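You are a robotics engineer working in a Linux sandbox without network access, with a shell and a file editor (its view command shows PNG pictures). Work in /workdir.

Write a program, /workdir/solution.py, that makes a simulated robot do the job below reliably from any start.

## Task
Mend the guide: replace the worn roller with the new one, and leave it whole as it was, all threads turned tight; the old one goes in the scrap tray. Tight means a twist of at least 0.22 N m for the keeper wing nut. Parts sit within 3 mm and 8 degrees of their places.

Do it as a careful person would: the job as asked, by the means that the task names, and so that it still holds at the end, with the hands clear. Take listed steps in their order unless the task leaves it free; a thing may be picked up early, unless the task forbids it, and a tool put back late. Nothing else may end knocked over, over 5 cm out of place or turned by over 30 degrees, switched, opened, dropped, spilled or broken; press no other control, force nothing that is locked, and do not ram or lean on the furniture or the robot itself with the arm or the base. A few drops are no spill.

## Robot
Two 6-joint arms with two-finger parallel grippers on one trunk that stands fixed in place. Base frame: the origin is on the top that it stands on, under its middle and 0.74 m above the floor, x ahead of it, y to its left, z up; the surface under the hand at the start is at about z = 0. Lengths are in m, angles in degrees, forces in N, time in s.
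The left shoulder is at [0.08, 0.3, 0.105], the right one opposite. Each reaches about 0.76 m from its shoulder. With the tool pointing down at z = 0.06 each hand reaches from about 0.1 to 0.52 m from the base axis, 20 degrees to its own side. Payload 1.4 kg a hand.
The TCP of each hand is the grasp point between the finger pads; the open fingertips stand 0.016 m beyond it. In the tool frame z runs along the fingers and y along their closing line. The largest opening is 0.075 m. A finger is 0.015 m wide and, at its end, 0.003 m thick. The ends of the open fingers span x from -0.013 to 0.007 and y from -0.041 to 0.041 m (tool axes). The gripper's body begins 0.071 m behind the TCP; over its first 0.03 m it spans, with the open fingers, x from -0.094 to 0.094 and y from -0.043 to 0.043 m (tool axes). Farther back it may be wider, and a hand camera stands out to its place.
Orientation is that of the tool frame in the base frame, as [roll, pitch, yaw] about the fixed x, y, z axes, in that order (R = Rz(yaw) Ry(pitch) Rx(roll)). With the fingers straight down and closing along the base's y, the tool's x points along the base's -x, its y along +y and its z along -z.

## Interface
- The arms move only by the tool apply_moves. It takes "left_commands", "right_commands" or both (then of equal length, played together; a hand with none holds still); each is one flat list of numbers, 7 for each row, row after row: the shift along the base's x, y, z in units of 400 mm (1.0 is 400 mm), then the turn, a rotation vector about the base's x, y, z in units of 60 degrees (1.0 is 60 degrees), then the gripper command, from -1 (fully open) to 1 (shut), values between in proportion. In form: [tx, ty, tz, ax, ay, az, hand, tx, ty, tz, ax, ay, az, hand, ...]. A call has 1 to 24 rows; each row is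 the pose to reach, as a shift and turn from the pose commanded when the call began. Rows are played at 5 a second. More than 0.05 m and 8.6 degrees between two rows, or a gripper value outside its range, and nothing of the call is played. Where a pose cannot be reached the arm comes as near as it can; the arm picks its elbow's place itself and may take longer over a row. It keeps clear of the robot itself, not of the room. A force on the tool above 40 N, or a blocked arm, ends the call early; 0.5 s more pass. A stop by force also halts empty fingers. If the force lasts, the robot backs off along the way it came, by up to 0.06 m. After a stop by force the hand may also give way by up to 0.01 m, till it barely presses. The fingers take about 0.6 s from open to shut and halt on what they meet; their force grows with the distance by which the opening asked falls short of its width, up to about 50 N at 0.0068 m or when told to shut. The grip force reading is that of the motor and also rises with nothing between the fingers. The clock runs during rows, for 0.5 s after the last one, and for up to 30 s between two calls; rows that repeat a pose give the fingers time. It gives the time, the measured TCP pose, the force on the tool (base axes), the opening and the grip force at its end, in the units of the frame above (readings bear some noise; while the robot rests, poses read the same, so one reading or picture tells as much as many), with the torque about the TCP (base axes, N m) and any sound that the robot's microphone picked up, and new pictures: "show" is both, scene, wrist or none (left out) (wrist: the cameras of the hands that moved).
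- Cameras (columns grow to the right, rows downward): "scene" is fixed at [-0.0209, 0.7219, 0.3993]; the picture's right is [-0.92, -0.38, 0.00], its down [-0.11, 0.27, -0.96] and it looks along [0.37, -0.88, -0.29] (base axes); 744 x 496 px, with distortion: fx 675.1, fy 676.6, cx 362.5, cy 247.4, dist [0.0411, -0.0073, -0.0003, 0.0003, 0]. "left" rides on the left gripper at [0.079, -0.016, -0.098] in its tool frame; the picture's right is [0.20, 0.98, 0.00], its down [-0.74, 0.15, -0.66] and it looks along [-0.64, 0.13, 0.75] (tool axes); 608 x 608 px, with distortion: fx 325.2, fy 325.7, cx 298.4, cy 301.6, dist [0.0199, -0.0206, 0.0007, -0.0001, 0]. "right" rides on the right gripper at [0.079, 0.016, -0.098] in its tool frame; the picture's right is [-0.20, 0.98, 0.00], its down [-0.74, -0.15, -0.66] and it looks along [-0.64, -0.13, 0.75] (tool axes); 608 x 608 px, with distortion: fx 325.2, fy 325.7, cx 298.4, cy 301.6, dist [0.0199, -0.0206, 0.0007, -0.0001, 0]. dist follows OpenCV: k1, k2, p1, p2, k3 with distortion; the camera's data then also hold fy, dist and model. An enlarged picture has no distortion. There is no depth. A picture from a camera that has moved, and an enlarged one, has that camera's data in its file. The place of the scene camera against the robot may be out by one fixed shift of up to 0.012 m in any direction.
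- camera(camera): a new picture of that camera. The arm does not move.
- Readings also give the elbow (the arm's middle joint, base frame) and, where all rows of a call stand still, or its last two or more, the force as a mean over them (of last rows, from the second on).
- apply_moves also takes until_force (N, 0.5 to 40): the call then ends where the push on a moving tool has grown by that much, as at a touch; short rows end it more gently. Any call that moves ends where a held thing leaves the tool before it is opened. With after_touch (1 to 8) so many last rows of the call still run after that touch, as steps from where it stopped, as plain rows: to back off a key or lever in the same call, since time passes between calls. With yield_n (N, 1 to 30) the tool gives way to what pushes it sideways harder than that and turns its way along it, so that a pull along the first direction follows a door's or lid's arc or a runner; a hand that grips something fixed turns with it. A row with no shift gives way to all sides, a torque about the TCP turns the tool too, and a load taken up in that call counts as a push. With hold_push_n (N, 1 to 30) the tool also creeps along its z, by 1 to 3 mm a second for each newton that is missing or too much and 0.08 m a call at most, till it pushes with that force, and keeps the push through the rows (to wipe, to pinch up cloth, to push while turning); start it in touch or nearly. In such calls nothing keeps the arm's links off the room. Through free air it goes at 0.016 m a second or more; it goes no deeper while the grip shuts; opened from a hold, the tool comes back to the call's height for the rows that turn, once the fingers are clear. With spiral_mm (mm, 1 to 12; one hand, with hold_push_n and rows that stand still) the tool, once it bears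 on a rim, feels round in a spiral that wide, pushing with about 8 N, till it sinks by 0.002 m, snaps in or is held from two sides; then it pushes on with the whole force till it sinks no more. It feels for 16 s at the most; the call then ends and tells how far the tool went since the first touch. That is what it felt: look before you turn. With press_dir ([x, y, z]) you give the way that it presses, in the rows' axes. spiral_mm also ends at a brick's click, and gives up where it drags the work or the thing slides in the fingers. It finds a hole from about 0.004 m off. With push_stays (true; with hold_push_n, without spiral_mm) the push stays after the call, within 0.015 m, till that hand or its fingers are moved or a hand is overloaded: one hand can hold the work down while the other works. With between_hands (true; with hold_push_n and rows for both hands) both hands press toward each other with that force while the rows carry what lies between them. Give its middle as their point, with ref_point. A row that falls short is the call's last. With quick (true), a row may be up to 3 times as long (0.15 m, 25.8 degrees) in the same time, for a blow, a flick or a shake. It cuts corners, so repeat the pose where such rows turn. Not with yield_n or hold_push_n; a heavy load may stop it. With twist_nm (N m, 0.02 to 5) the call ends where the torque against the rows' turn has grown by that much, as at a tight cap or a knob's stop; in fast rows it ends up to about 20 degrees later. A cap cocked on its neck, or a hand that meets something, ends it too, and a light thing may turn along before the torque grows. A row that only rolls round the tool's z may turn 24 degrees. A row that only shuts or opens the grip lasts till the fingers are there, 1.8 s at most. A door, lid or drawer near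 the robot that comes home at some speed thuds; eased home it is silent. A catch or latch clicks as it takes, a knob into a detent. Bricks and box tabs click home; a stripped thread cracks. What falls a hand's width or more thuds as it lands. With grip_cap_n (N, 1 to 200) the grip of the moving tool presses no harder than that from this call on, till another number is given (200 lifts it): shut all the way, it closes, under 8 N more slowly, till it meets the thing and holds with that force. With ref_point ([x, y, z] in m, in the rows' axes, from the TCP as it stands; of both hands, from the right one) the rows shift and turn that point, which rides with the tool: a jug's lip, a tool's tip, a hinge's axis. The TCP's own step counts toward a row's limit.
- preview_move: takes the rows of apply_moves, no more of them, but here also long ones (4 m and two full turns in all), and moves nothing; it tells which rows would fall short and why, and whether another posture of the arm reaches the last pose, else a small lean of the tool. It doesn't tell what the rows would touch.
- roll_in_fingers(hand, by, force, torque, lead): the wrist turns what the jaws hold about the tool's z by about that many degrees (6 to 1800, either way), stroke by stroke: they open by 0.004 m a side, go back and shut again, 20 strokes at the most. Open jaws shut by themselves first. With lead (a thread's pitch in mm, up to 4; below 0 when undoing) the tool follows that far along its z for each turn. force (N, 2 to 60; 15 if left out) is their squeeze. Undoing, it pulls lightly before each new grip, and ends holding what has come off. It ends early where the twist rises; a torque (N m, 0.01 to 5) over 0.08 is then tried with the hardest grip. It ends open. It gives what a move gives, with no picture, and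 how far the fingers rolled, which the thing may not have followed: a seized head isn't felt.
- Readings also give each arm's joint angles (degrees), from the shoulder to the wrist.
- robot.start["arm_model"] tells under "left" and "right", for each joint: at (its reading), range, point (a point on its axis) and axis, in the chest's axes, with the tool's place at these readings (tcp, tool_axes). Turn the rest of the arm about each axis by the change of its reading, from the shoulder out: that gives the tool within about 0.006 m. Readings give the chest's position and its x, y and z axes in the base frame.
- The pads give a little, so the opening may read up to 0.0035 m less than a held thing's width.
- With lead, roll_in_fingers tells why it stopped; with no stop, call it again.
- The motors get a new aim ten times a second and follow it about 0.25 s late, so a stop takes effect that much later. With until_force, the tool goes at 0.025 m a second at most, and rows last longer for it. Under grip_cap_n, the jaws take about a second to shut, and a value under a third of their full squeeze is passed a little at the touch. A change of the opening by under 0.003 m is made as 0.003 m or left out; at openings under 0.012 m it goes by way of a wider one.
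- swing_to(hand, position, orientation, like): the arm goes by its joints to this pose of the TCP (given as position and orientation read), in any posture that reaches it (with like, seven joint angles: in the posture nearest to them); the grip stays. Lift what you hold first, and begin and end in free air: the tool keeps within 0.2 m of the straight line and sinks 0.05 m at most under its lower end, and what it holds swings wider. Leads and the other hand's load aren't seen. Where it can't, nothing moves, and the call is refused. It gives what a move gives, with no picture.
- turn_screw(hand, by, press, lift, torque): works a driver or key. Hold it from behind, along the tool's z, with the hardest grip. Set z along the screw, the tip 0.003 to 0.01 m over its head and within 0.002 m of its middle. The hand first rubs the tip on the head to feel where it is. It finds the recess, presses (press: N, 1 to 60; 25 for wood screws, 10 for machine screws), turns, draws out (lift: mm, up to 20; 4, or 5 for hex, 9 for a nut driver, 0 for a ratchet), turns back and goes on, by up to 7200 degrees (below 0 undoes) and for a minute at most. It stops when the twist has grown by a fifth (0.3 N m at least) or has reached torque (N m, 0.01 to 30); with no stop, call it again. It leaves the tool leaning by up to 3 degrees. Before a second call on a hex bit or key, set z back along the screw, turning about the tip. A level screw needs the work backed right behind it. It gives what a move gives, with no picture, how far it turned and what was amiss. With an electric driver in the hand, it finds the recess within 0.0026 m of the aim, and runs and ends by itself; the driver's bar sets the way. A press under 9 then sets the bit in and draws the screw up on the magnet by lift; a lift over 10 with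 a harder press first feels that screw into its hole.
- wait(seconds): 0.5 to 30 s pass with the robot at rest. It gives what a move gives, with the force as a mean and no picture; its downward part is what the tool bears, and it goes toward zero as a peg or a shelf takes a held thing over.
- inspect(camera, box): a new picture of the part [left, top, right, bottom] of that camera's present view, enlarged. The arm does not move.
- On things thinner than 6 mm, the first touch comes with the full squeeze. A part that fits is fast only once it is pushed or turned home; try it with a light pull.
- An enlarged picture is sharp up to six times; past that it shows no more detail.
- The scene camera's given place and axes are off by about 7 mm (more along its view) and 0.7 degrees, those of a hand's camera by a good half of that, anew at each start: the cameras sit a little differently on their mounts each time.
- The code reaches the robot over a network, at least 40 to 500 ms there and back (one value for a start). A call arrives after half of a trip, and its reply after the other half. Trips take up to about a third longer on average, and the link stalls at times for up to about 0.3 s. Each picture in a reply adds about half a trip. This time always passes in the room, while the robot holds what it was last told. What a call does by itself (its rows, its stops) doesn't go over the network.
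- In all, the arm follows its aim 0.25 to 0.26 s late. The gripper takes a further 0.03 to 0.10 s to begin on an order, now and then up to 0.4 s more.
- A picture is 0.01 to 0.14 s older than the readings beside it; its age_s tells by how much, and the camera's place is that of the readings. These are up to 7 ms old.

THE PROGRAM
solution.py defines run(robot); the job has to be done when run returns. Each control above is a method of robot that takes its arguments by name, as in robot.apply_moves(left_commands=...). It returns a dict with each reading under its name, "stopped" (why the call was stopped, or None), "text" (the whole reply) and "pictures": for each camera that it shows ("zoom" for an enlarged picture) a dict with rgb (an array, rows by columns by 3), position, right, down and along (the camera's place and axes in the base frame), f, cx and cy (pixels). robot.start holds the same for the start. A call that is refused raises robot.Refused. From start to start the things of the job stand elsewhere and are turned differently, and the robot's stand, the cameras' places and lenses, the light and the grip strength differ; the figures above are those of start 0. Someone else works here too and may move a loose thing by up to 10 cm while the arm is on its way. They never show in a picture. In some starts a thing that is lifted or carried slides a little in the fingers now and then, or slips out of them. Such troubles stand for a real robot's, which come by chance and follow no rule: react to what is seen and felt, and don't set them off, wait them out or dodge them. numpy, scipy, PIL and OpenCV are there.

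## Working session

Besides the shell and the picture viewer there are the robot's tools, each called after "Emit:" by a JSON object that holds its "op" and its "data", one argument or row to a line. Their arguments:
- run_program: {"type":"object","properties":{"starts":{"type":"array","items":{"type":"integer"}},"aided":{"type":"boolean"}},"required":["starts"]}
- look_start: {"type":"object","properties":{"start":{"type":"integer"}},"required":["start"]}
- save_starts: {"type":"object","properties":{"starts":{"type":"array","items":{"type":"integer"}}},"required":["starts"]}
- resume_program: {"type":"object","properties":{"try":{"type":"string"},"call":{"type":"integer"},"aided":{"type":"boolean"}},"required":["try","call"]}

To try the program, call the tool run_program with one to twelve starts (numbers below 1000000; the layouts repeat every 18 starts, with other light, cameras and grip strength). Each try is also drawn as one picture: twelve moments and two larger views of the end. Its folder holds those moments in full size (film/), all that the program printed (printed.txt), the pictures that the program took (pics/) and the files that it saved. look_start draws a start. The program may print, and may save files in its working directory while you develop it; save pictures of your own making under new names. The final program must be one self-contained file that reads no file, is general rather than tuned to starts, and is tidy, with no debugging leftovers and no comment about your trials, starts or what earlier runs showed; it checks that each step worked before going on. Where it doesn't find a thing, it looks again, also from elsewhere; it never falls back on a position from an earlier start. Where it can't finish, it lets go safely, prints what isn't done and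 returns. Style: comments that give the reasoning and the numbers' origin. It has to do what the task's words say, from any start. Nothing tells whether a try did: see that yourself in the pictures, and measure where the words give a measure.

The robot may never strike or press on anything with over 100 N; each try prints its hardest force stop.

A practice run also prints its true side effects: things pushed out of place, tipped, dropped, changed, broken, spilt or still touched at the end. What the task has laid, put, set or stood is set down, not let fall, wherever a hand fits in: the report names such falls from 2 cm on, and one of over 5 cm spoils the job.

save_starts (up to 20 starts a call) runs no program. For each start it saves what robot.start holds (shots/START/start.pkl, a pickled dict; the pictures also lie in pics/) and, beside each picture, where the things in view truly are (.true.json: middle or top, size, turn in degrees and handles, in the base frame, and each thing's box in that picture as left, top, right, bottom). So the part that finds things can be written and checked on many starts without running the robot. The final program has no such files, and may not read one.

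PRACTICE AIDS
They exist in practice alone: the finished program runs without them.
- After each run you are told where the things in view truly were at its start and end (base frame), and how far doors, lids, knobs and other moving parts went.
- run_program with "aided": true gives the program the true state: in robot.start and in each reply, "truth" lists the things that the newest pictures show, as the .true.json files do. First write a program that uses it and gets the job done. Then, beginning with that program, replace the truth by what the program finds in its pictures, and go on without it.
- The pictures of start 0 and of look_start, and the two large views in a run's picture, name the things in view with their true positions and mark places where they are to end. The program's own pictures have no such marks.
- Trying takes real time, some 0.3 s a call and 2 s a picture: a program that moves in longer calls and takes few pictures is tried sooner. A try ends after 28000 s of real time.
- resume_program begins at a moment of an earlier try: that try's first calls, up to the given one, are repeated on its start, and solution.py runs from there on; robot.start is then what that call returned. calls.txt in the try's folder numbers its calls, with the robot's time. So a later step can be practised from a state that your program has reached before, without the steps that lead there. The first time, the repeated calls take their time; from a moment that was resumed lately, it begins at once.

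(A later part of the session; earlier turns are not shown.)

```bash
cd /workdir && sed -n 1,420p src/60_job.py
```

```text
# --------------------------------------------------------------------- job

LEAN = 22 * DEG  # Leaning outward, the hand reaches over the guide wherever it stands.
PITCH = 1.25 * MM  # The studs are M8.
SHOULDER = 84 * MM  # Below it a post is thicker than its stud.
SEAT = 100 * MM  # A tight nut's underside.
THREAD_TOP = 107.7 * MM  # Above it a nut is free, and only slides on the stud's plain end.
TIGHT = 0.55  # N m as read: twice the 0.22 asked for, and 0.11 for the wrist's own friction.
STROKE = 92 * DEG  # To either side; the wings look the same after half a turn.
PINCH = 15.8 * MM  # 2.2 mm less than a nut's hub: some 15 N, which lets it rock between the pads.
ASKEW = 16 * DEG  # So far the wings may stand askew between the pads without touching them.


class Part:
    """width is what the fingers span, and hold the height of their ends over its underside.

    The hand leans along the part's x axis. A part that is not round looks the same after half
    a turn, and all but the nuts are the same upside down.
    """

    def __init__(self, name, body, width=0, hold=0, weight=0, home=None):
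        self.name, self.body, self.weight, self.home = name, body, weight, home
        self.width, self.hold = width * MM, hold * MM
        self.points = np.concatenate([carry(T, solid.edges[::5, 0]) for solid, T in body])
        self.height, self.radius = self.points[:, 2].max(), np.hypot(*self.points[:, :2].T).max()
        self.is_round = any(body is other for other in (ROLLER, WASHER, COLLAR))
        self.sides = ROUND_SIDES if self.is_round else NUT_SIDES if body is NUT else PLATE_SIDES * (body is PLATE)
        self.pose, self.mounted, self.lost = home, home is not None, home is None
        self.in_hand, self.spanned, self.tight = None, 0, False
        self.colour, self.missed_at = None, []

    def astray(self, what):
        """It is not where it was believed to be, and has to be looked for; gives the trouble to raise."""
        self.lost, self.mounted = True, False
        return Trouble(f"the {self.name} {what}")

    @property
    def position(self):
        return self.pose[:3, 3]

    def middle(self):
        return carry(self.pose, UP * self.height / 2)

    def heights(self, place=None):
        return carry(self.pose if place is None else place, self.points)[:, 2]

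    def shape(self):
        return placed(self.pose, self.body)

    def colour_in(self, view, fit):
        return view.colour(carry(fit.pose, 0.75 * self.points + 0.25 * UP * self.height / 2))

    def merit(self, view, fit):
        """That of a fit, and less if it shows a colour far from the one that the part had at first sight."""
        return fit.merit * (1 if self.colour is None else min(1, 2 * likeness(self.colour_in(view, fit), self.colour)))

    def held_across(self):
        """Taken standing, its axis is within 30 degrees of the fingers'; taken lying, 42 or more."""
        return self.in_hand[2, 2] > -np.cos(36 * DEG)

    def surroundings(self, margin):
        points = carry(self.pose, self.points)
        return np.concatenate([points + way * margin for way in np.r_[np.eye(3), -np.eye(3)]])

    def face(self, way):
        """Of the poses that look alike, take the one whose x axis is nearest to way."""
        x, y, _ = way @ self.pose[:3, :3]
        self.pose = self.pose @ at(yaw=np.arctan2(y, x) if self.is_round else np.pi * (x < 0))

    def flip(self, way):
        """Of the poses that look alike, take one whose z axis is nearest to way."""
        if self.body is not NUT and way @ self.pose[:3, 2] < 0:
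            self.pose = self.pose @ pose(UP * self.height, rot([np.pi, 0, 0]))

    def rests(self, step):
        """For each way in which it may stand, lean or lie on a point, its poses with the rim step apart."""
        for down in [-UP, *self.sides]:
            T = pose(rotation=Rotation.align_vectors([-UP], [down])[0].as_matrix())
            T = shifted(T, -np.r_[carry(T, UP * self.height / 2)[:2], self.heights(T).min()])
            whole = 2 * np.pi if tilt(T) else 0 if self.is_round else np.pi
            yield [at(yaw=yaw) @ T for yaw in spread(0, whole, 2 * step / self.radius)]


def clearances(points, obstacles):
    return np.min([solid.clearance(carry(inverse(T), points)) for solid, T in obstacles], 0)


def room(points, obstacles, floor=-np.inf):
    """How far points stay from the obstacles and above the floor."""
    return min(points[:, 2].min() - floor, clearances(points, obstacles).min())


def surfaces(plan, solids):
    """The points on the solids' free tops that lie over points of the plan."""
    found = []
    for solid, T in solids:
        points = np.c_[plan, np.full(len(plan), carry(T, solid.corners)[:, 2].max())]
        found.append(points[clearances(points - MM * UP, [(solid, T)]) < 0])
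    found = np.concatenate(found)
    return found[clearances(found + 3 * MM * UP, solids) > 0]


class Job:
    def __init__(self, robot):
        self.left, self.right = Hand(robot, "left"), Hand(robot, "right")
        self.active = self.left
        sides = (44, -44)
        across = -np.pi / 2
        self.nuts = [Part("wing nut", NUT, 18, 4.5, 0.2, at(0, y, 100, across)) for y in sides]
        self.collars = [Part("collar", COLLAR, 22, 3, 0.1, at(0, y, 92)) for y in sides]
        self.plate = Part("keeper plate", PLATE, 28, 3, 0.5, at(0, 0, 84, across))
        self.washers = [Part("washer", WASHER, 28, 3, 0.2, at(0, y, z)) for z in (74, 22) for y in sides]
        self.rollers = [Part("roller", ROLLER, 46, 25, 0.5, at(0, y, 30)) for y in sides]
        self.new = Part("new roller", ROLLER, 46, 25, 0.5)
        self.tray = Part("scrap tray", TRAY)
        self.worn, self.shades = self.rollers[0], None
        self.parts = [*self.nuts, *self.collars, self.plate, *self.washers, *self.rollers, self.new, self.tray]

    def steps(self):
        above = [*self.nuts, *self.collars, self.plate, self.washers[0]]
        return [("find the guide", self.survey),
                *[(f"take off the {part.name}", partial(self.take_off, part)) for part in above],
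                ("put the worn roller in the scrap tray", self.scrap),
                *[(f"put on the {part.name}", partial(self.put_on, part)) for part in [self.new, *above[::-1]]],
                ("see that the guide is whole", self.audit),
                ("look into the scrap tray again", self.review),
                ("leave the worn roller in the scrap tray", self.scrap),
                ("draw the hands back", self.withdraw)]

    # ---- what stands where

    def guide(self, *without):
        return BRACKET + [piece for part in self.parts if part.mounted and part not in without
                          for piece in part.shape()]

    def obstacles(self, *without):
        return BRACKET + [piece for part in self.parts if not part.lost and part not in without
                          for piece in part.shape()]

    def layers(self, part, way):
        """The parts that belong above (way 1) or below (-1) a part on its posts, the farthest first."""
        others = [other for other in self.parts if other not in (self.worn, self.tray)
                  and other.home[1, 3] * part.home[1, 3] >= 0 and way * (other.home[2, 3] - part.home[2, 3]) > 0]
        return sorted(others, key=lambda other: -way * other.home[2, 3])

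    def lookout(self, hand, target, turn=0.0):
        """Go to where the camera has a wide view of the bench round target.

        What stands beside the board is not known, so the arm swings outward by 12 degrees at
        most, and the wrist turns the rest of the way.
        """
        yaw, distance = hand.bearing(target), hand.distance(target)
        swing = yaw - hand.outward * max(0, hand.outward * wrap(yaw - heading(hand.calibration.base)) - 12 * DEG)
        tip = hand.foot() + np.clip(distance - 0.1, 0.22, 0.38) * yawed(swing)[:2, 0]
        lean = np.interp(distance, [0.2, 0.36], [0, 20 * DEG])
        self.travel(hand, pointing(np.r_[tip, 0.165], yaw + turn, lean), 6 * MM, OPEN)

    def overlook(self, hand, target, turn=0.0):
        """A wide view of the bench round target, with the guide in it as a landmark."""
        self.lookout(hand, target, turn)
        view = hand.view()
        hand.locate([view], self.guide())
        return view

    def wake(self, hand):
        """Raise a hand from its start. Shaken free of friction it stands at its aim, which is then known."""
        hand.shake([hand.rest()] * 16, 4.5, 1, before=line(hand.tool(), hand.rest()))
        hand.resume()
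        for turn in (0, 0.5, -0.5):
            if turn:
                hand.settle(hand.rest(), before=line(hand.tool(), turned(hand.rest(), UP * turn, hand.rest()[:3, 3])))
            if hand.find_fingers(hand.view()):
                hand.awake = True
                return
        raise Trouble("the camera does not show the fingers")

    def use(self, hand):
        """Only one hand is over the work at a time."""
        if hand is not self.active:
            self.withdraw()
            self.active = hand
        if not hand.awake:
            self.wake(hand)
            if hand is self.right:
                for y in (-0.04, 0.04):
                    self.overlook(hand, np.array([-0.05, y]))
        return hand

    def survey(self):
        hand = self.use(self.left)
        guide = self.guide()
        places = [at(x, y, 0, yaw * DEG) for x in range(240, 500, 10) for y in range(-150, 400, 10)
                  for yaw in range(0, 180, 10)]
        for target in ([0.37, 0.1], [0.37, 0.3], [0.35, -0.1]):
            self.lookout(hand, carry(hand.calibration.base, [*target, 0]))
            view = hand.view()
            found = scan(view, hand.camera(), guide, hand.calibration.base @ places, 3)
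            fits = [hand.fit([view], guide, T @ at(yaw=yaw), [8 * MM] * 3 + [0.04, 0.04, 0.08])
                    for T in found for yaw in (0, np.pi)]
            best = max(fits, key=lambda fit: fit.score)
            if best.score > 0.55:
                break
        else:
            raise Trouble("the guide is not to be seen")
        base = inverse(pose([*best.place[:2, 3], 0], yawed(heading(best.place)))) @ hand.calibration.base
        self.left.calibration.base, self.right.calibration.base = base, base
        hand.locate([view], guide)

        shades = np.mean(self.tour(lambda view: [self.shade(hand, view, roller) for roller in self.rollers]), 0)
        if shades.argmin() == 1:
            for part in self.rollers + self.washers:
                part.pose = part.home = at(yaw=np.pi) @ part.home
        self.worn.name, self.new.home, self.shades = "worn roller", self.worn.home, np.sort(shades)

    def tour(self, judge):
        """What judge makes of close views of the guide from three sides."""
        hand, results = self.use(self.left), []
        for turn in (-0.5, 0.6, 0):
            T = pointing(np.array([-0.03, 0.02, 0.15]), hand.bearing(np.zeros(2)) + turn, LEAN)
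            self.travel(hand, T, 4 * MM, OPEN)
            view = hand.view()
            if hand.locate([view], self.guide()):
                results.append(judge(view))
        if not results:
            raise Trouble("the guide is not where it was seen")
        return np.array(results)

    def evidence(self, parts, view):
        """How far a view of the left hand speaks for each part being in its place (above 0) or against it."""
        doubt = np.repeat([MM, DEG], 3)
        fits = [self.left.fit([view], part.body, part.home, doubt, self.obstacles(part)) for part in parts]
        return [(fit.score - FOUND) * (fit.seen > 0.15) for fit in fits]

    def roll_call(self, view=None):
        """Someone may take a loose part off its post. This is judged by one view, or else from three sides."""
        parts = [part for part in self.parts if part.mounted and part.body is not NUT]
        evidence = self.evidence(parts, view) if view else self.tour(partial(self.evidence, parts)).mean(0)
        troubles = [part.astray("is no longer in its place") for part, e in zip(parts, evidence) if e < -0.03]
        if troubles:
            raise troubles[0]

    def shade(self, hand, view, roller):
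        """How white a roller's wall is where it faces the camera; wear stains it dark brown.

        A shadow darkens it too, so its blue is weighted by the square of blue over red.
        """
        x, y, _ = carry(inverse(roller.pose), hand.camera()[:3, 3])
        points = [[0.9 * roller.radius * np.cos(a), 0.9 * roller.radius * np.sin(a), z]
                  for a in np.arctan2(y, x) + np.linspace(-0.7, 0.7, 7) for z in spread(0, roller.height, 6 * MM)]
        pixels = view.pixels(carry(inverse(hand.camera()) @ roller.pose, points))
        return np.median(np.log(view.sample(view.rgb, pixels[None]) + 1.0) @ [-2, 0, 3])

    def measure(self, hand, part, view, doubt):
        """Fit a part near where it is believed to be; doubt is in millimetres and degrees."""
        fit = hand.fit([view], part.body, part.pose, np.array(doubt) * np.repeat([MM, DEG], 3), self.obstacles(part))
        if part.merit(view, fit) < FOUND:
            return False
        part.pose = fit.place
        if part.colour is None:
            part.colour = part.colour_in(view, fit)
        return True

    def check(self, hand, part):
        """Look closely at a part, and at the guide too when the part is on it."""
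        view = hand.view(part.surroundings(12 * MM))
        if part.mounted:
            hand.locate([hand.view(), view], self.guide(part), part.shape())
            return self.measure(hand, part, view, [1.5, 1.5, 2, 2, 2, 3])
        slope = 3 if tilt(part.pose) < 5 * DEG else 10
        return self.measure(hand, part, view, [4, 4, 3, slope, slope, 8])

    def over_post(self, part, within=8 * MM):
        return part.home is not None and np.linalg.norm(part.position[:2] - part.home[:2, 3]) < within

    def sits(self, part):
        """Whether a part is in its place, to within what the camera can tell."""
        if not self.over_post(part) or tilt(part.pose) > 5 * DEG:
            return False
        return -3 * MM < part.position[2] - part.home[2, 3] < 2 * MM + (THREAD_TOP - SEAT) * (part.body is NUT)

    def search(self, part):
        """Look for a part: in its place if it last was near that, then over the bench from there outward."""
        self.empty_hand()
        part.lost, part.mounted = True, False
        last = np.array([-0.1, -0.2]) if part.pose is None else part.position[:2]
        if part.pose is not None and part.body is not NUT and self.over_post(part, 30 * MM) \
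                and self.tour(partial(self.evidence, [part])).mean() > 0:
            part.pose, part.lost, part.mounted = part.home, False, True
            return
        targets = sorted((np.array([x, y]) for x in (-0.2, 0.03) for y in np.linspace(-0.36, 0.36, 5)),
                         key=lambda target: np.linalg.norm(target - last))
        for target in [last, *targets]:
            hand = self.use(min((self.left, self.right), key=lambda hand: hand.distance(target)
                                - 0.1 * (hand is self.active)))
            guess = self.spot(hand, part, target)
            if guess and self.confirm(hand, guess):
                part.pose, part.lost = guess.pose, False
                part.mounted = self.sits(part)
                return
        raise Trouble(f"the {part.name} is nowhere to be seen")

    def spot(self, hand, part, target):
        """Look for a part in the whole picture, then closely at the likeliest places; gives a copy of it there."""
        view = self.overlook(hand, target)
        for guess in self.guesses(hand, view, part, target)[:4]:
            if self.check(hand, guess):
                return guess
        return None

    def guesses(self, hand, view, part, target):
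        """Copies of a part where a view seems to show it, on any top round target or on its post; the best first."""
        obstacles, back = self.obstacles(part), inverse(hand.camera())
        step = np.clip(part.radius / 8, 4 * MM, 15 * MM)
        steps = np.arange(-0.24, 0.24, step)
        points = surfaces(target + list(itertools.product(steps, steps)), GROUND + obstacles)
        points = points[unhidden(carry(back, points + UP * part.height / 2), hand.shape() + placed(back, obstacles), 0)]
        spots, rests = np.array([pose(point) for point in points]).reshape(-1, 1, 4, 4), list(part.rests(step))
        kinds = [((spots @ poses).reshape(-1, 4, 4), 4) for poses in rests]
        if part.home is not None:
            support = max([BASE] + [lower.heights().max() for lower in self.layers(part, -1) if lower.mounted])
            kinds.append(([raised(part.home, z - part.home[2, 3]) @ T for T in [at(), *rests[0]]
                           for z in np.arange(support, STUD_TOP + 2 * MM, 2 * MM)], 1))
        doubt = [1.5 * step, 1.5 * step, 4 * MM] + [(2 if part is self.tray else 10) * DEG] * 2 + [12 * DEG]
        found = []
        for places, count in kinds:
            for T in scan(view, hand.camera(), part.body, places, count, 0.7 * step / MM, part.colour):
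                fit, guess = hand.fit([view], part.body, T, doubt, obstacles), copy(part)
                guess.pose = fit.place
                guess.flip(UP)
                # What another look has belied counts less.
                misses = sum(np.linalg.norm(guess.position - point) < 15 * MM for point in part.missed_at)
                merit = part.merit(view, fit) - 0.06 * misses
                if merit > FOUND and room(carry(guess.pose, part.points), obstacles) > -4 * MM \
                        and not self.is_another(hand, view, guess):
                    found.append((merit, guess))
        return [guess for _, guess in sorted(found, key=lambda pair: -pair[0])]

    def is_another(self, hand, view, guess):
        """Whether what was taken for a lost part is a known one, or has clearly the other roller's shade."""
        if any(not part.lost and np.linalg.norm(part.middle() - guess.middle()) < 6 * MM for part in self.parts):
            return True
        if guess.body is not ROLLER:
            return False
        whiteness = np.interp(self.shade(hand, view, guess), self.shades, [0, 1])
        return whiteness > 0.75 if guess.name == self.worn.name else whiteness < 0.25

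    def confirm(self, hand, guess):
        """What only looks like a part in one picture does not from another side."""
        for turn in (-0.5, 0.5):
            self.overlook(hand, guess.position, turn * hand.outward)
            if self.check(hand, guess):
                return True
        guess.missed_at.append(guess.position)
        return False

    # ---- moving about

    def travel(self, hand, T, within=2.5 * MM, gap=None):
        """To a pose, over whatever lies between; friction may let the tool sink by a centimetre."""
        start, obstacles, points = hand.tool(hand.goal), self.obstacles(hand.load), hand.extent()
        for height in np.arange(0, 0.2, 0.015):
            ends = [raised(P, max(0, height - P[2, 3])) for P in (start, T)]
            if all(room(carry(P, points), obstacles, BOARD) > 14 * MM for P in [ends[0], *line(*ends, 15 * MM)]):
                break
        way = [P for a, b in zip([start, *ends], [*ends, T]) if abs(twist(a, b)).max() > 0.001 for P in line(a, b)]
        hand.settle(T, within, before=way, gap=gap)

    def withdraw(self):
        self.travel(self.active, self.active.rest(), 10 * MM)

    # ---- picking up

    def grips(self, hand, part):
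        """Poses of the tool round a part with the width they span, the best first."""
        ahead = hand.bearing(part.position)
        if tilt(part.pose) < 40 * DEG:
            if part.mounted and part.body is COLLAR:
                ahead += wrap(-ahead, np.pi)  # Closing along the plate, the fingers cannot sink beside it.
            part.face(yawed(ahead)[:, 0])
            turns = [0, 15, -15, 30, -30, 50, -50, 70, -70, 90, -90] if part.is_round else [0, 180]
            for lean, turn in itertools.product((LEAN, 12 * DEG, 30 * DEG, 0, -12 * DEG), turns):
                yield part.pose @ pointing(UP * part.hold, turn * DEG, lean), part.width
        else:
            # What lies on its side is taken leaning as far as may be from its top toward its foot.
            foot = np.arctan2(-part.pose[1, 2], -part.pose[0, 2])
            width = np.ptp(carry(part.pose, part.points) @ yawed(foot)[:, 1])
            for lean, way, end in itertools.product(np.arange(48, -25, -6) * DEG, (1, -1), (0, np.pi)):
                yaw = foot + end + np.pi * (way < 0)
                if width < 50 * MM and abs(wrap(yaw - ahead)) < 105 * DEG and (part.is_round or not end):
                    yield pointing(part.middle() - 5 * MM * UP, yaw, way * lean), width

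    def grip_for(self, hand, part):
        """The first grip in reach with which the gripper touches nothing else, and its opening."""
        obstacles, floor = self.obstacles(part), part.heights().min() - 2 * MM
        rise = max(part.height, (STUD_TOP - floor) * self.over_post(part)) + 15 * MM
        for spare in (22 * MM, 10 * MM) if part.body is ROLLER else (14 * MM, 8 * MM):
            for T, width in self.grips(hand, part):
                if room(carry(raised(T, 2.5 * MM), hull(width + spare)), obstacles, floor) > 2 * MM \
                        and hand.reaches(T) and hand.reaches(raised(T, rise)):
                    return T, width, width + spare
        return None

    def take(self, hand, part):
        """Get a part into a hand, upright, wherever it is and however it lies."""
        other = self.left if hand is self.right else self.right
        for _ in range(10):
            holder = self.active
            if holder.load is not part:
                self.empty_hand()
                if part.lost:
                    self.search(part)
                self.pick(hand if self.grip_for(hand, part) else other, part)
            elif part.held_across():
                self.turn_up(holder)
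            elif holder is not hand:
                self.put_down(holder, (hand.foot() + other.foot()) / 2 + [0.2, 0], hand)
            else:
                return
```

```bash
cd /workdir && sed -n 420,840p src/60_job.py
```

```text
                return
        raise Trouble(f"the {part.name} cannot be got hold of")

    def above(self, part, T):
        """The tool drawn back from a grip till it clears the part and its post, along its axis unless it lies."""
        way = part.pose[:3, 2] if tilt(part.pose) < 40 * DEG else UP
        top = max(part.heights().max(), STUD_TOP * self.over_post(part))
        return shifted(T, way / way[2] * (top + 12 * MM - carry(T, TIP)[2]))

    def pick(self, hand, part):
        """Look at a part from just above it, and pick it up if it is still there."""
        grip = self.grip_for(self.use(hand), part)
        if not grip:
            raise part.astray("cannot be reached where it is")
        self.travel(hand, self.above(part, grip[0]), gap=grip[2])
        if not self.check(hand, part):
            part.lost = True
            part.missed_at.append(part.position)
            return
        again = self.grip_for(hand, part)
        if not again or abs(twist(grip[0], again[0]) / np.repeat([8 * MM, 20 * DEG], 3)).max() > 1:
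            return
        T, width, gap = again
        if np.linalg.norm(hand.miss(self.above(part, T))[:2]) > (gap - width) / 4:
            hand.slide(self.above(part, T))
        hand.slide(T, 6 * MM, gap=gap if abs(gap - hand.gap) > 3 * MM else None)
        for _ in range(2):
            if np.linalg.norm(hand.miss(T) * [0.7, 0.7, 1]) > 1.5 * MM:
                hand.shake([T] * 12, 3.3, 1)
        arrived = np.linalg.norm(hand.miss(T)) < 6 * MM
        if not (arrived and hand.play(gap=0) and width - 4.5 * MM < hand.gap < width + 2.5 * MM):
            part.missed_at.append(part.position)
            raise part.astray("is not between the fingers")
        self.lift(hand, part)

    def lift(self, hand, part):
        """Take over a part that the fingers have just gripped, and so centred, and draw it off its post."""
        tool = hand.tool()
        part.flip(-tool[:3, 2])
        part.face(-tool[:3, 0])
        part.in_hand, part.spanned = inverse(tool) @ part.pose, hand.gap
        part.in_hand[1, 3] -= carry(part.in_hand, UP * part.hold)[1]
        hand.load, part.mounted = part, False
        if self.over_post(part):
            T = raised(tool, STUD_TOP + 10 * MM - part.position[2])
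            hand.slide(T)
            if hand.miss(T)[2] < -6 * MM:
                hand.shake([T] * 12, 3.5, 2)
            if hand.miss(T)[2] < -6 * MM:
                hand.slide(tool)
                hand.load = None
                raise part.astray("sticks on its post")

    # ---- setting down

    def free_spots(self, part, hands, near, margin=35 * MM):
        """Places on the board which these hands reach and where they have room, from near a point outward."""
        obstacles = self.obstacles(part)
        spots = [np.array([x, y, BOARD]) for x in np.arange(-0.135, 0.06, 0.015) for y in np.arange(-0.36, 0.37, 0.015)]
        spots = [p for p in spots if all(0.23 < hand.distance(p) < 0.52 for hand in hands)]
        for p in sorted(spots, key=lambda p: np.linalg.norm(p[:2] - near) + 2 * max(
                0, max(hand.distance(p) for hand in hands) - 0.34)):
            place = pose(p, yawed(hands[0].bearing(p)))
            points = carry(place, part.points)
            tools = {hand: pointing(p + UP * part.hold, hand.bearing(p), LEAN) for hand in hands}
            if points[:, 0].min() > -0.165 and room(points, obstacles) > margin and all(
                    room(carry(T, hull(OPEN)), obstacles) > 15 * MM and hand.reaches(T) for hand, T in tools.items()):
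                yield place

    def put_down(self, hand, near, *others):
        """Set a hand's load down near a point, where the other hands reach it too."""
        for place in self.free_spots(hand.load, [hand, *others], near):
            return self.set_down(hand, place)
        raise Trouble(f"there is no free place for the {hand.load.name}")

    def check_load(self, hand, view=None):
        """See how a part sits in the fingers, where it may have slid; tells whether it was made out."""
        part = hand.load
        hand.follow()
        view = view or hand.view(part.surroundings(10 * MM))
        seen = any(self.measure(hand, part, view, doubt) for doubt in ([2.5, 2.5, 2.5, 4, 4, 3], [5, 5, 5, 12, 12, 15]))
        part.face(-hand.tool()[:3, 0])
        part.in_hand = inverse(hand.tool()) @ part.pose
        return seen

    def set_down(self, hand, place):
        """Lower what a hand holds till it rests at a place, let go and rise."""
        part = hand.load
        self.travel(hand, raised(place, 16 * MM) @ inverse(part.in_hand), 4 * MM)
        self.check_load(hand)
        hand.slide(raised(place, -6 * MM) @ inverse(part.in_hand))
        part.pose = pose([*(hand.tool() @ part.in_hand)[:2, 3], place[2, 3]], place[:3, :3])
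        if tilt(place) < 40 * DEG:
            part.pose = pose([*part.position[:2], part.heights().min()], yawed(heading(place)))
        self.let_go(hand, part.heights().max() + 12 * MM - carry(hand.tool(), TIP)[2])
        part.lost = not self.check(hand, part)

    def let_go(self, hand, rise, gap=None):
        """Ease the push, open the fingers and rise."""
        hand.load = None
        hand.play([hand.q])
        hand.slide(raised(hand.tool(), rise), 7 * MM, gap=gap or hand.gap + 14 * MM)

    def turn_up(self, hand):
        """Stand up a part that was taken on its side, by leaning the hand the other way.

        Within 30 degrees of upright it rights itself. Failing that, it is laid down across the
        arm with its top away from the guide, so that the hand can lean far when it takes it again.
        """
        def rank(place):
            if tilt(place) < 30 * DEG:
                return round(tilt(place), 3)
            return round(2 + abs(tilt(place) - np.pi / 2) + 0.3 * (place[:2, 2] @ place[:2, 3] < 0), 3)

        part, obstacles, places = hand.load, self.obstacles(hand.load), []
        own_side = np.array([-0.06, 0.25 * hand.outward])
        spots = itertools.islice(self.free_spots(part, [hand], own_side, 50 * MM), 0, 100, 20)
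        for spot, turn, lean in itertools.product(spots, (70, -70, 90, -90, 50, -50), range(-45, 51, 5)):
            point = spot[:3, 3]
            place = pose(point, (pointing(point, hand.bearing(point) + turn * DEG, lean * DEG) @ part.in_hand)[:3, :3])
            places.append(raised(place, BOARD - part.heights(place).min()))
        for place in sorted(places, key=rank):
            T = place @ inverse(part.in_hand)
            if room(carry(T, hull(hand.gap + 14 * MM)), obstacles, BOARD - 5 * MM) > 4 * MM \
                    and hand.reaches(T) and hand.reaches(raised(T, 50 * MM)):
                return self.set_down(hand, place)
        raise Trouble(f"there is no room to stand the {part.name} up")

    def empty_hand(self):
        hand = self.active
        if hand.load and hand.load.held_across():
            self.turn_up(hand)
        elif hand.load:
            self.put_down(hand, hand.tool()[:2, 3])

    def take_off(self, part):
        """Lay a part aside, after whatever is above it."""
        hand = self.left
        for upper in self.layers(part, 1):
            self.take_off(upper)
        for _ in range(4):
            if part.lost:
                self.search(part)
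            # A part that has fallen clear of the guide may lie there till it is needed.
            if hand.load is not part and room(carry(part.pose, part.points), self.guide(part)) > 20 * MM:
                return
            if part.mounted and part.body is NUT:
                self.unscrew(part)
            self.take(hand, part)
            self.put_down(hand, np.array([-0.02, 0.2]))
        raise Trouble(f"the {part.name} does not stay where it is put")

    def scrap(self):
        """The tray stands on the right arm's side, so the left arm passes the worn roller over."""
        worn, tray, hand = self.worn, self.tray, self.right
        for _ in range(5):
            for part in (tray, self.new, worn):
                if part.lost:
                    self.search(part)
            x, y, z = abs(carry(inverse(tray.pose), worn.middle()))
            if hand.load is None and x < 65 * MM and y < 35 * MM and z < 36 * MM:
                return
            self.take(hand, worn)
            stance = yawed(hand.bearing(tray.position))
            above = pose(tray.position + UP * (tray.height + 20 * MM), stance)
            self.travel(hand, above @ inverse(worn.in_hand), 5 * MM)
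            tray.lost = not self.check(hand, tray)
            if not tray.lost:
                self.set_down(hand, pose([*tray.position[:2], BOARD + 4 * MM], stance))
                tray.lost = not self.check(hand, tray)
        raise Trouble("the worn roller does not stay in the scrap tray")

    def review(self):
        """Someone else works here too, and may have moved the tray or the roller in it."""
        hand = self.use(self.right)
        self.overlook(hand, self.tray.position)
        for part in (self.tray, self.worn):
            part.lost = not self.check(hand, part)

    # ---- onto the posts

    def put_on(self, part):
        """Put a part in its place, after whatever belongs below it. A nut is then turned tight."""
        for lower in self.layers(part, -1):
            self.put_on(lower)
        if part.lost:
            self.search(part)
        if not part.mounted:
            for upper in self.layers(part, 1):
                self.take_off(upper)
            self.take(self.left, part)
            self.thread_on(self.left, part)
        if part.body is not NUT:
            part.pose = part.home
        elif not part.tight:
            self.fasten(part)

    def audit(self):
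        for nut in self.nuts:
            self.put_on(nut)
        self.roll_call()

    def thread_on(self, hand, part):
        """Lower a held part over its stud or studs as far as it goes, and let go of it."""
        yaw = hand.bearing(part.home[:3, 3])
        if part.body is PLATE or part.body is COLLAR:
            yaw += wrap(heading(part.home) - yaw, np.pi)
        end = THREAD_TOP if part.body is NUT else part.home[2, 3]
        ledges = [z for z in (STUD_TOP, SHOULDER) if z > end + 2 * MM]

        def place(z):
            return pose([*part.home[:2, 3], z], yawed(yaw))

        def tool_at(z):
            return place(z) @ inverse(part.in_hand)

        self.travel(hand, tool_at(STUD_TOP + 9 * MM))
        for _ in range(4):
            hand.follow()
            near = part.surroundings(5 * MM)
            views = [hand.view(), hand.view(np.r_[near, near - 25 * MM * UP])]
            hand.locate(views, self.guide(), part.shape())
            self.roll_call(views[0])
            seen = self.check_load(hand, views[1])
            hand.settle(tool_at(STUD_TOP + 4 * MM), 1.2 * MM)
            if all(self.pass_ledge(hand, tool_at(ledge), tool_at(ledge - 5 * MM)) for ledge in ledges):
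                hand.slide(tool_at(end - 3 * MM))
                if hand.miss(tool_at(end))[2] < 2.5 * MM:
                    part.pose, part.mounted = place(end), True
                    self.let_go(hand, max(STUD_TOP + 10 * MM - end - part.hold, part.height))
                    if part.body is not NUT and not (self.check(hand, part) and self.sits(part)):
                        raise part.astray("does not sit in its place")
                    return
            hand.slide(tool_at(STUD_TOP + 9 * MM))
            hand.settle(tool_at(STUD_TOP + 9 * MM))
            if not seen:
                break
        self.empty_hand()
        raise Trouble(f"the {part.name} does not go on as it was held")

    def pass_ledge(self, hand, on, below):
        """Sink past a ledge. If the part comes to rest on it, feel round in a widening spiral."""
        hand.slide(below, 3 * MM)
        if hand.miss(on)[2] > -2.5 * MM:
            spiral = [shifted(below, yawed(0.8 * k)[:, 0] * k * 0.17 * MM) for k in range(20)]
            hand.shake(spiral + [below] * 3, 2.3, 2.0)
        return hand.miss(on)[2] < -2.5 * MM

    # ---- the nuts

    def wrench(self, nut, yaw, slant):
        """The tool round a nut's hub, with the wings along yaw.

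        Leaning by 12 degrees in its own frame, the tool has the wrist right over the stud, so
        that a stroke moves the three light joints alone. slant tips the whole stroke outward.
        """
        hub = np.r_[nut.home[:2, 3], nut.position[2] + 8 * MM]
        return turned(pointing(hub + UP * (nut.hold - 8 * MM), yaw, 12 * DEG),
                      -slant * yawed(self.left.bearing(hub))[:, 1], hub)

    def slant_for(self, nut):
        """The least slant with which both ends of a half turn are in reach."""
        ahead = self.left.bearing(nut.home[:3, 3])
        for slant in np.arange(0, 13) * DEG:
            if all(self.left.reaches(raised(self.wrench(nut, ahead + end, slant), THREAD_TOP - nut.position[2]))
                   for end in (-np.pi / 2, np.pi / 2)):
                return slant
        raise Trouble("a wing nut is out of reach")

    def sweep(self, nut, first, last, slant):
        count = 1 + int(abs(last - first) / (21 * DEG))
        return [self.wrench(nut, yaw, slant) for yaw in np.linspace(first, last, count + 1)[1:]]

    def see_nut(self, nut, doubt):
        """Measure a nut's height and turn on its stud."""
        hand = self.left
        views = [hand.view(), hand.view(nut.surroundings(6 * MM))]
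        hand.locate(views, self.guide(nut), nut.shape())
        for turn in (0, 60, -60):
            fit = hand.fit(views[1:], NUT, nut.pose @ at(yaw=turn * DEG), [0.7 * MM, 0.7 * MM, doubt, 0.03, 0.03, 0.3],
                           self.obstacles(nut))
            if fit.score > 0.58:
                nut.pose = pose([*nut.home[:2, 3], fit.place[2, 3]], yawed(heading(fit.place)))
                return
        raise nut.astray("is not on its stud")

    def approach(self, nut, slant):
        """Bring the wide open fingers down on either side of a nut."""
        self.empty_hand()
        hand = self.use(self.left)
        ahead = hand.bearing(nut.position)
        self.travel(hand, raised(self.wrench(nut, ahead, slant + 8 * DEG), 26 * MM), gap=62 * MM)
        self.see_nut(nut, 2 * MM)
        hand.slide(self.wrench(nut, ahead, slant), 6 * MM)

    def ready(self, nut, way, slant, stroke=STROKE):
        """Turn the open fingers back against way as far as the wings allow, and look at the nut."""
        hand = self.left
        ahead = hand.bearing(nut.position)
        for look in (True, False):
            back = (way * (heading(nut.pose) - ahead) + stroke + ASKEW) % np.pi - stroke - ASKEW
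            yaw = ahead + way * max(back, -stroke)
            now, T = facing(hand.tool(hand.goal), ahead), self.wrench(nut, yaw, slant)
            if look or abs(yaw - now) > 10 * DEG or np.linalg.norm(hand.miss(T)) > 2.5 * MM:
                hand.settle(T, 2.5 * MM, self.sweep(nut, now, yaw, slant), 62 * MM if look else None)
            if look:
                self.see_nut(nut, 1 * MM)
        return yaw

    def turn(self, nut, first, last, slant, gap=PINCH, **options):
        """Grip a nut's hub and turn it; tells whether nothing stopped the turn."""
        hand = self.left
        done = hand.play(hand.joints(self.sweep(nut, first, last, slant)), gap, **options)
        reached = facing(hand.tool(), last)
        if abs(hand.gap - nut.width) < 2.5 * MM:
            height = np.clip(nut.position[2] + PITCH * (reached - first) / (2 * np.pi), SEAT, THREAD_TOP)
            nut.pose = pose([*nut.home[:2, 3], height], yawed(reached))
        return done

    def tighten(self, nut, last, slant):
        """Turn on in short steps with the hardest grip; tells whether the twist, read at rest, got to TIGHT."""
        hand = self.left
        first = facing(hand.tool(hand.goal), hand.bearing(nut.position))
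        yaws = np.linspace(first, last, 2 + int(abs(last - first) / (8 * DEG)))
        for start, end in zip(yaws, yaws[1:]):
            self.turn(nut, start, end, slant, 0)
            if hand.gap < nut.width - 4 * MM:
                raise Trouble("the fingers slid off a wing nut")
            if hand.moment[2] > TIGHT:
                return True
        return False

    def comes_off(self, nut, pinched):
        """Pull lightly on a nut that was pinched at this pose of the tool."""
        hand = self.left
        T = hand.tool(hand.goal)
        if not hand.shake([raised(T, max(hand.miss(T)[2], 0) + 7 * MM)] * 8) or hand.gap < PINCH + 0.4 * MM:
            raise nut.astray("slipped out of the fingers")
        rise = hand.miss(pinched)[2]
        if rise > 3.5 * MM:
            nut.pose = raised(nut.pose, rise)
            return True
        hand.shake([T] * 4)
        return False

    def unscrew(self, nut):
        """Undo a nut and lift it off. Near the thread's end the fingers open only after a pull shows it held."""
        hand, slant, nut.tight = self.left, self.slant_for(nut), False
        ahead, near_end = hand.bearing(nut.position), THREAD_TOP - 0.8 * MM
        self.approach(nut, slant)
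        for stroke in range(26):
            yaw = self.ready(nut, 1, slant)
            pinched = hand.tool()
            if stroke == 0 and nut.position[2] > near_end:
                hand.play(gap=PINCH)  # It may be free already.
            elif not self.turn(nut, yaw, ahead + STROKE, slant, twist_nm=2 * TIGHT):
                raise nut.astray("does not turn in the fingers")
            if nut.position[2] > near_end and self.comes_off(nut, pinched):
                hand.play([hand.q], 0)
                return self.lift(hand, nut)
        raise Trouble("a wing nut does not come off")

    def fasten(self, nut):
        """Run a nut down its stud and turn it tight."""
        hand, slant = self.left, self.slant_for(nut)
        ahead = hand.bearing(nut.position)
        self.approach(nut, slant)
        for _ in range(32):
            # Under a tight twist the hub slips till the wings bear on the pads, which takes a longer stroke.
            stroke = STROKE + 10 * DEG * (nut.position[2] < SEAT + 0.6 * MM)
            yaw = self.ready(nut, -1, slant, stroke)
            # A stroke takes the nut down by 0.6 mm, and its height is known to about 0.5 mm.
            runs = nut.position[2] > SEAT + 1.1 * MM and self.turn(nut, yaw, ahead - stroke, slant, twist_nm=0.3)
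            if not runs and self.tighten(nut, ahead - stroke, slant):
                break
        else:
            raise Trouble("a wing nut does not get tight")
        self.let_go(hand, nut.height + 5 * MM, 40 * MM)
        self.see_nut(nut, 1 * MM)
        nut.tight = nut.position[2] < SEAT + 1.5 * MM
        if not nut.tight:
            self.take_off(nut)
            raise Trouble("a wing nut bound above its seat")

    # ---- when a step fails

    def recover(self):
        """Open empty fingers, and rise clear of whatever they are near."""
        hand = self.active
        if hand.awake and not hand.load:
            hand.play([hand.q], min(hand.gap + 14 * MM, OPEN))
            hand.slide(raised(hand.tool(), max(0, 0.15 - hand.tool()[2, 3])), 8 * MM)

    def attempt(self, step):
        for tries in range(8):
            try:
                if tries:
                    self.recover()
                step()
                return True
            except Trouble as trouble:
                print(f"Noticed that {trouble}.")
        return False

    def give_up(self):
        for step in (self.recover, self.empty_hand, self.withdraw):
            self.attempt(step)


def run(robot):
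    job = Job(robot)
    steps = job.steps()
    while steps and job.attempt(steps[0][1]):
        steps.pop(0)
    if steps:
        job.give_up()
        print("Not done:", "; ".join(name for name, _ in steps))
```

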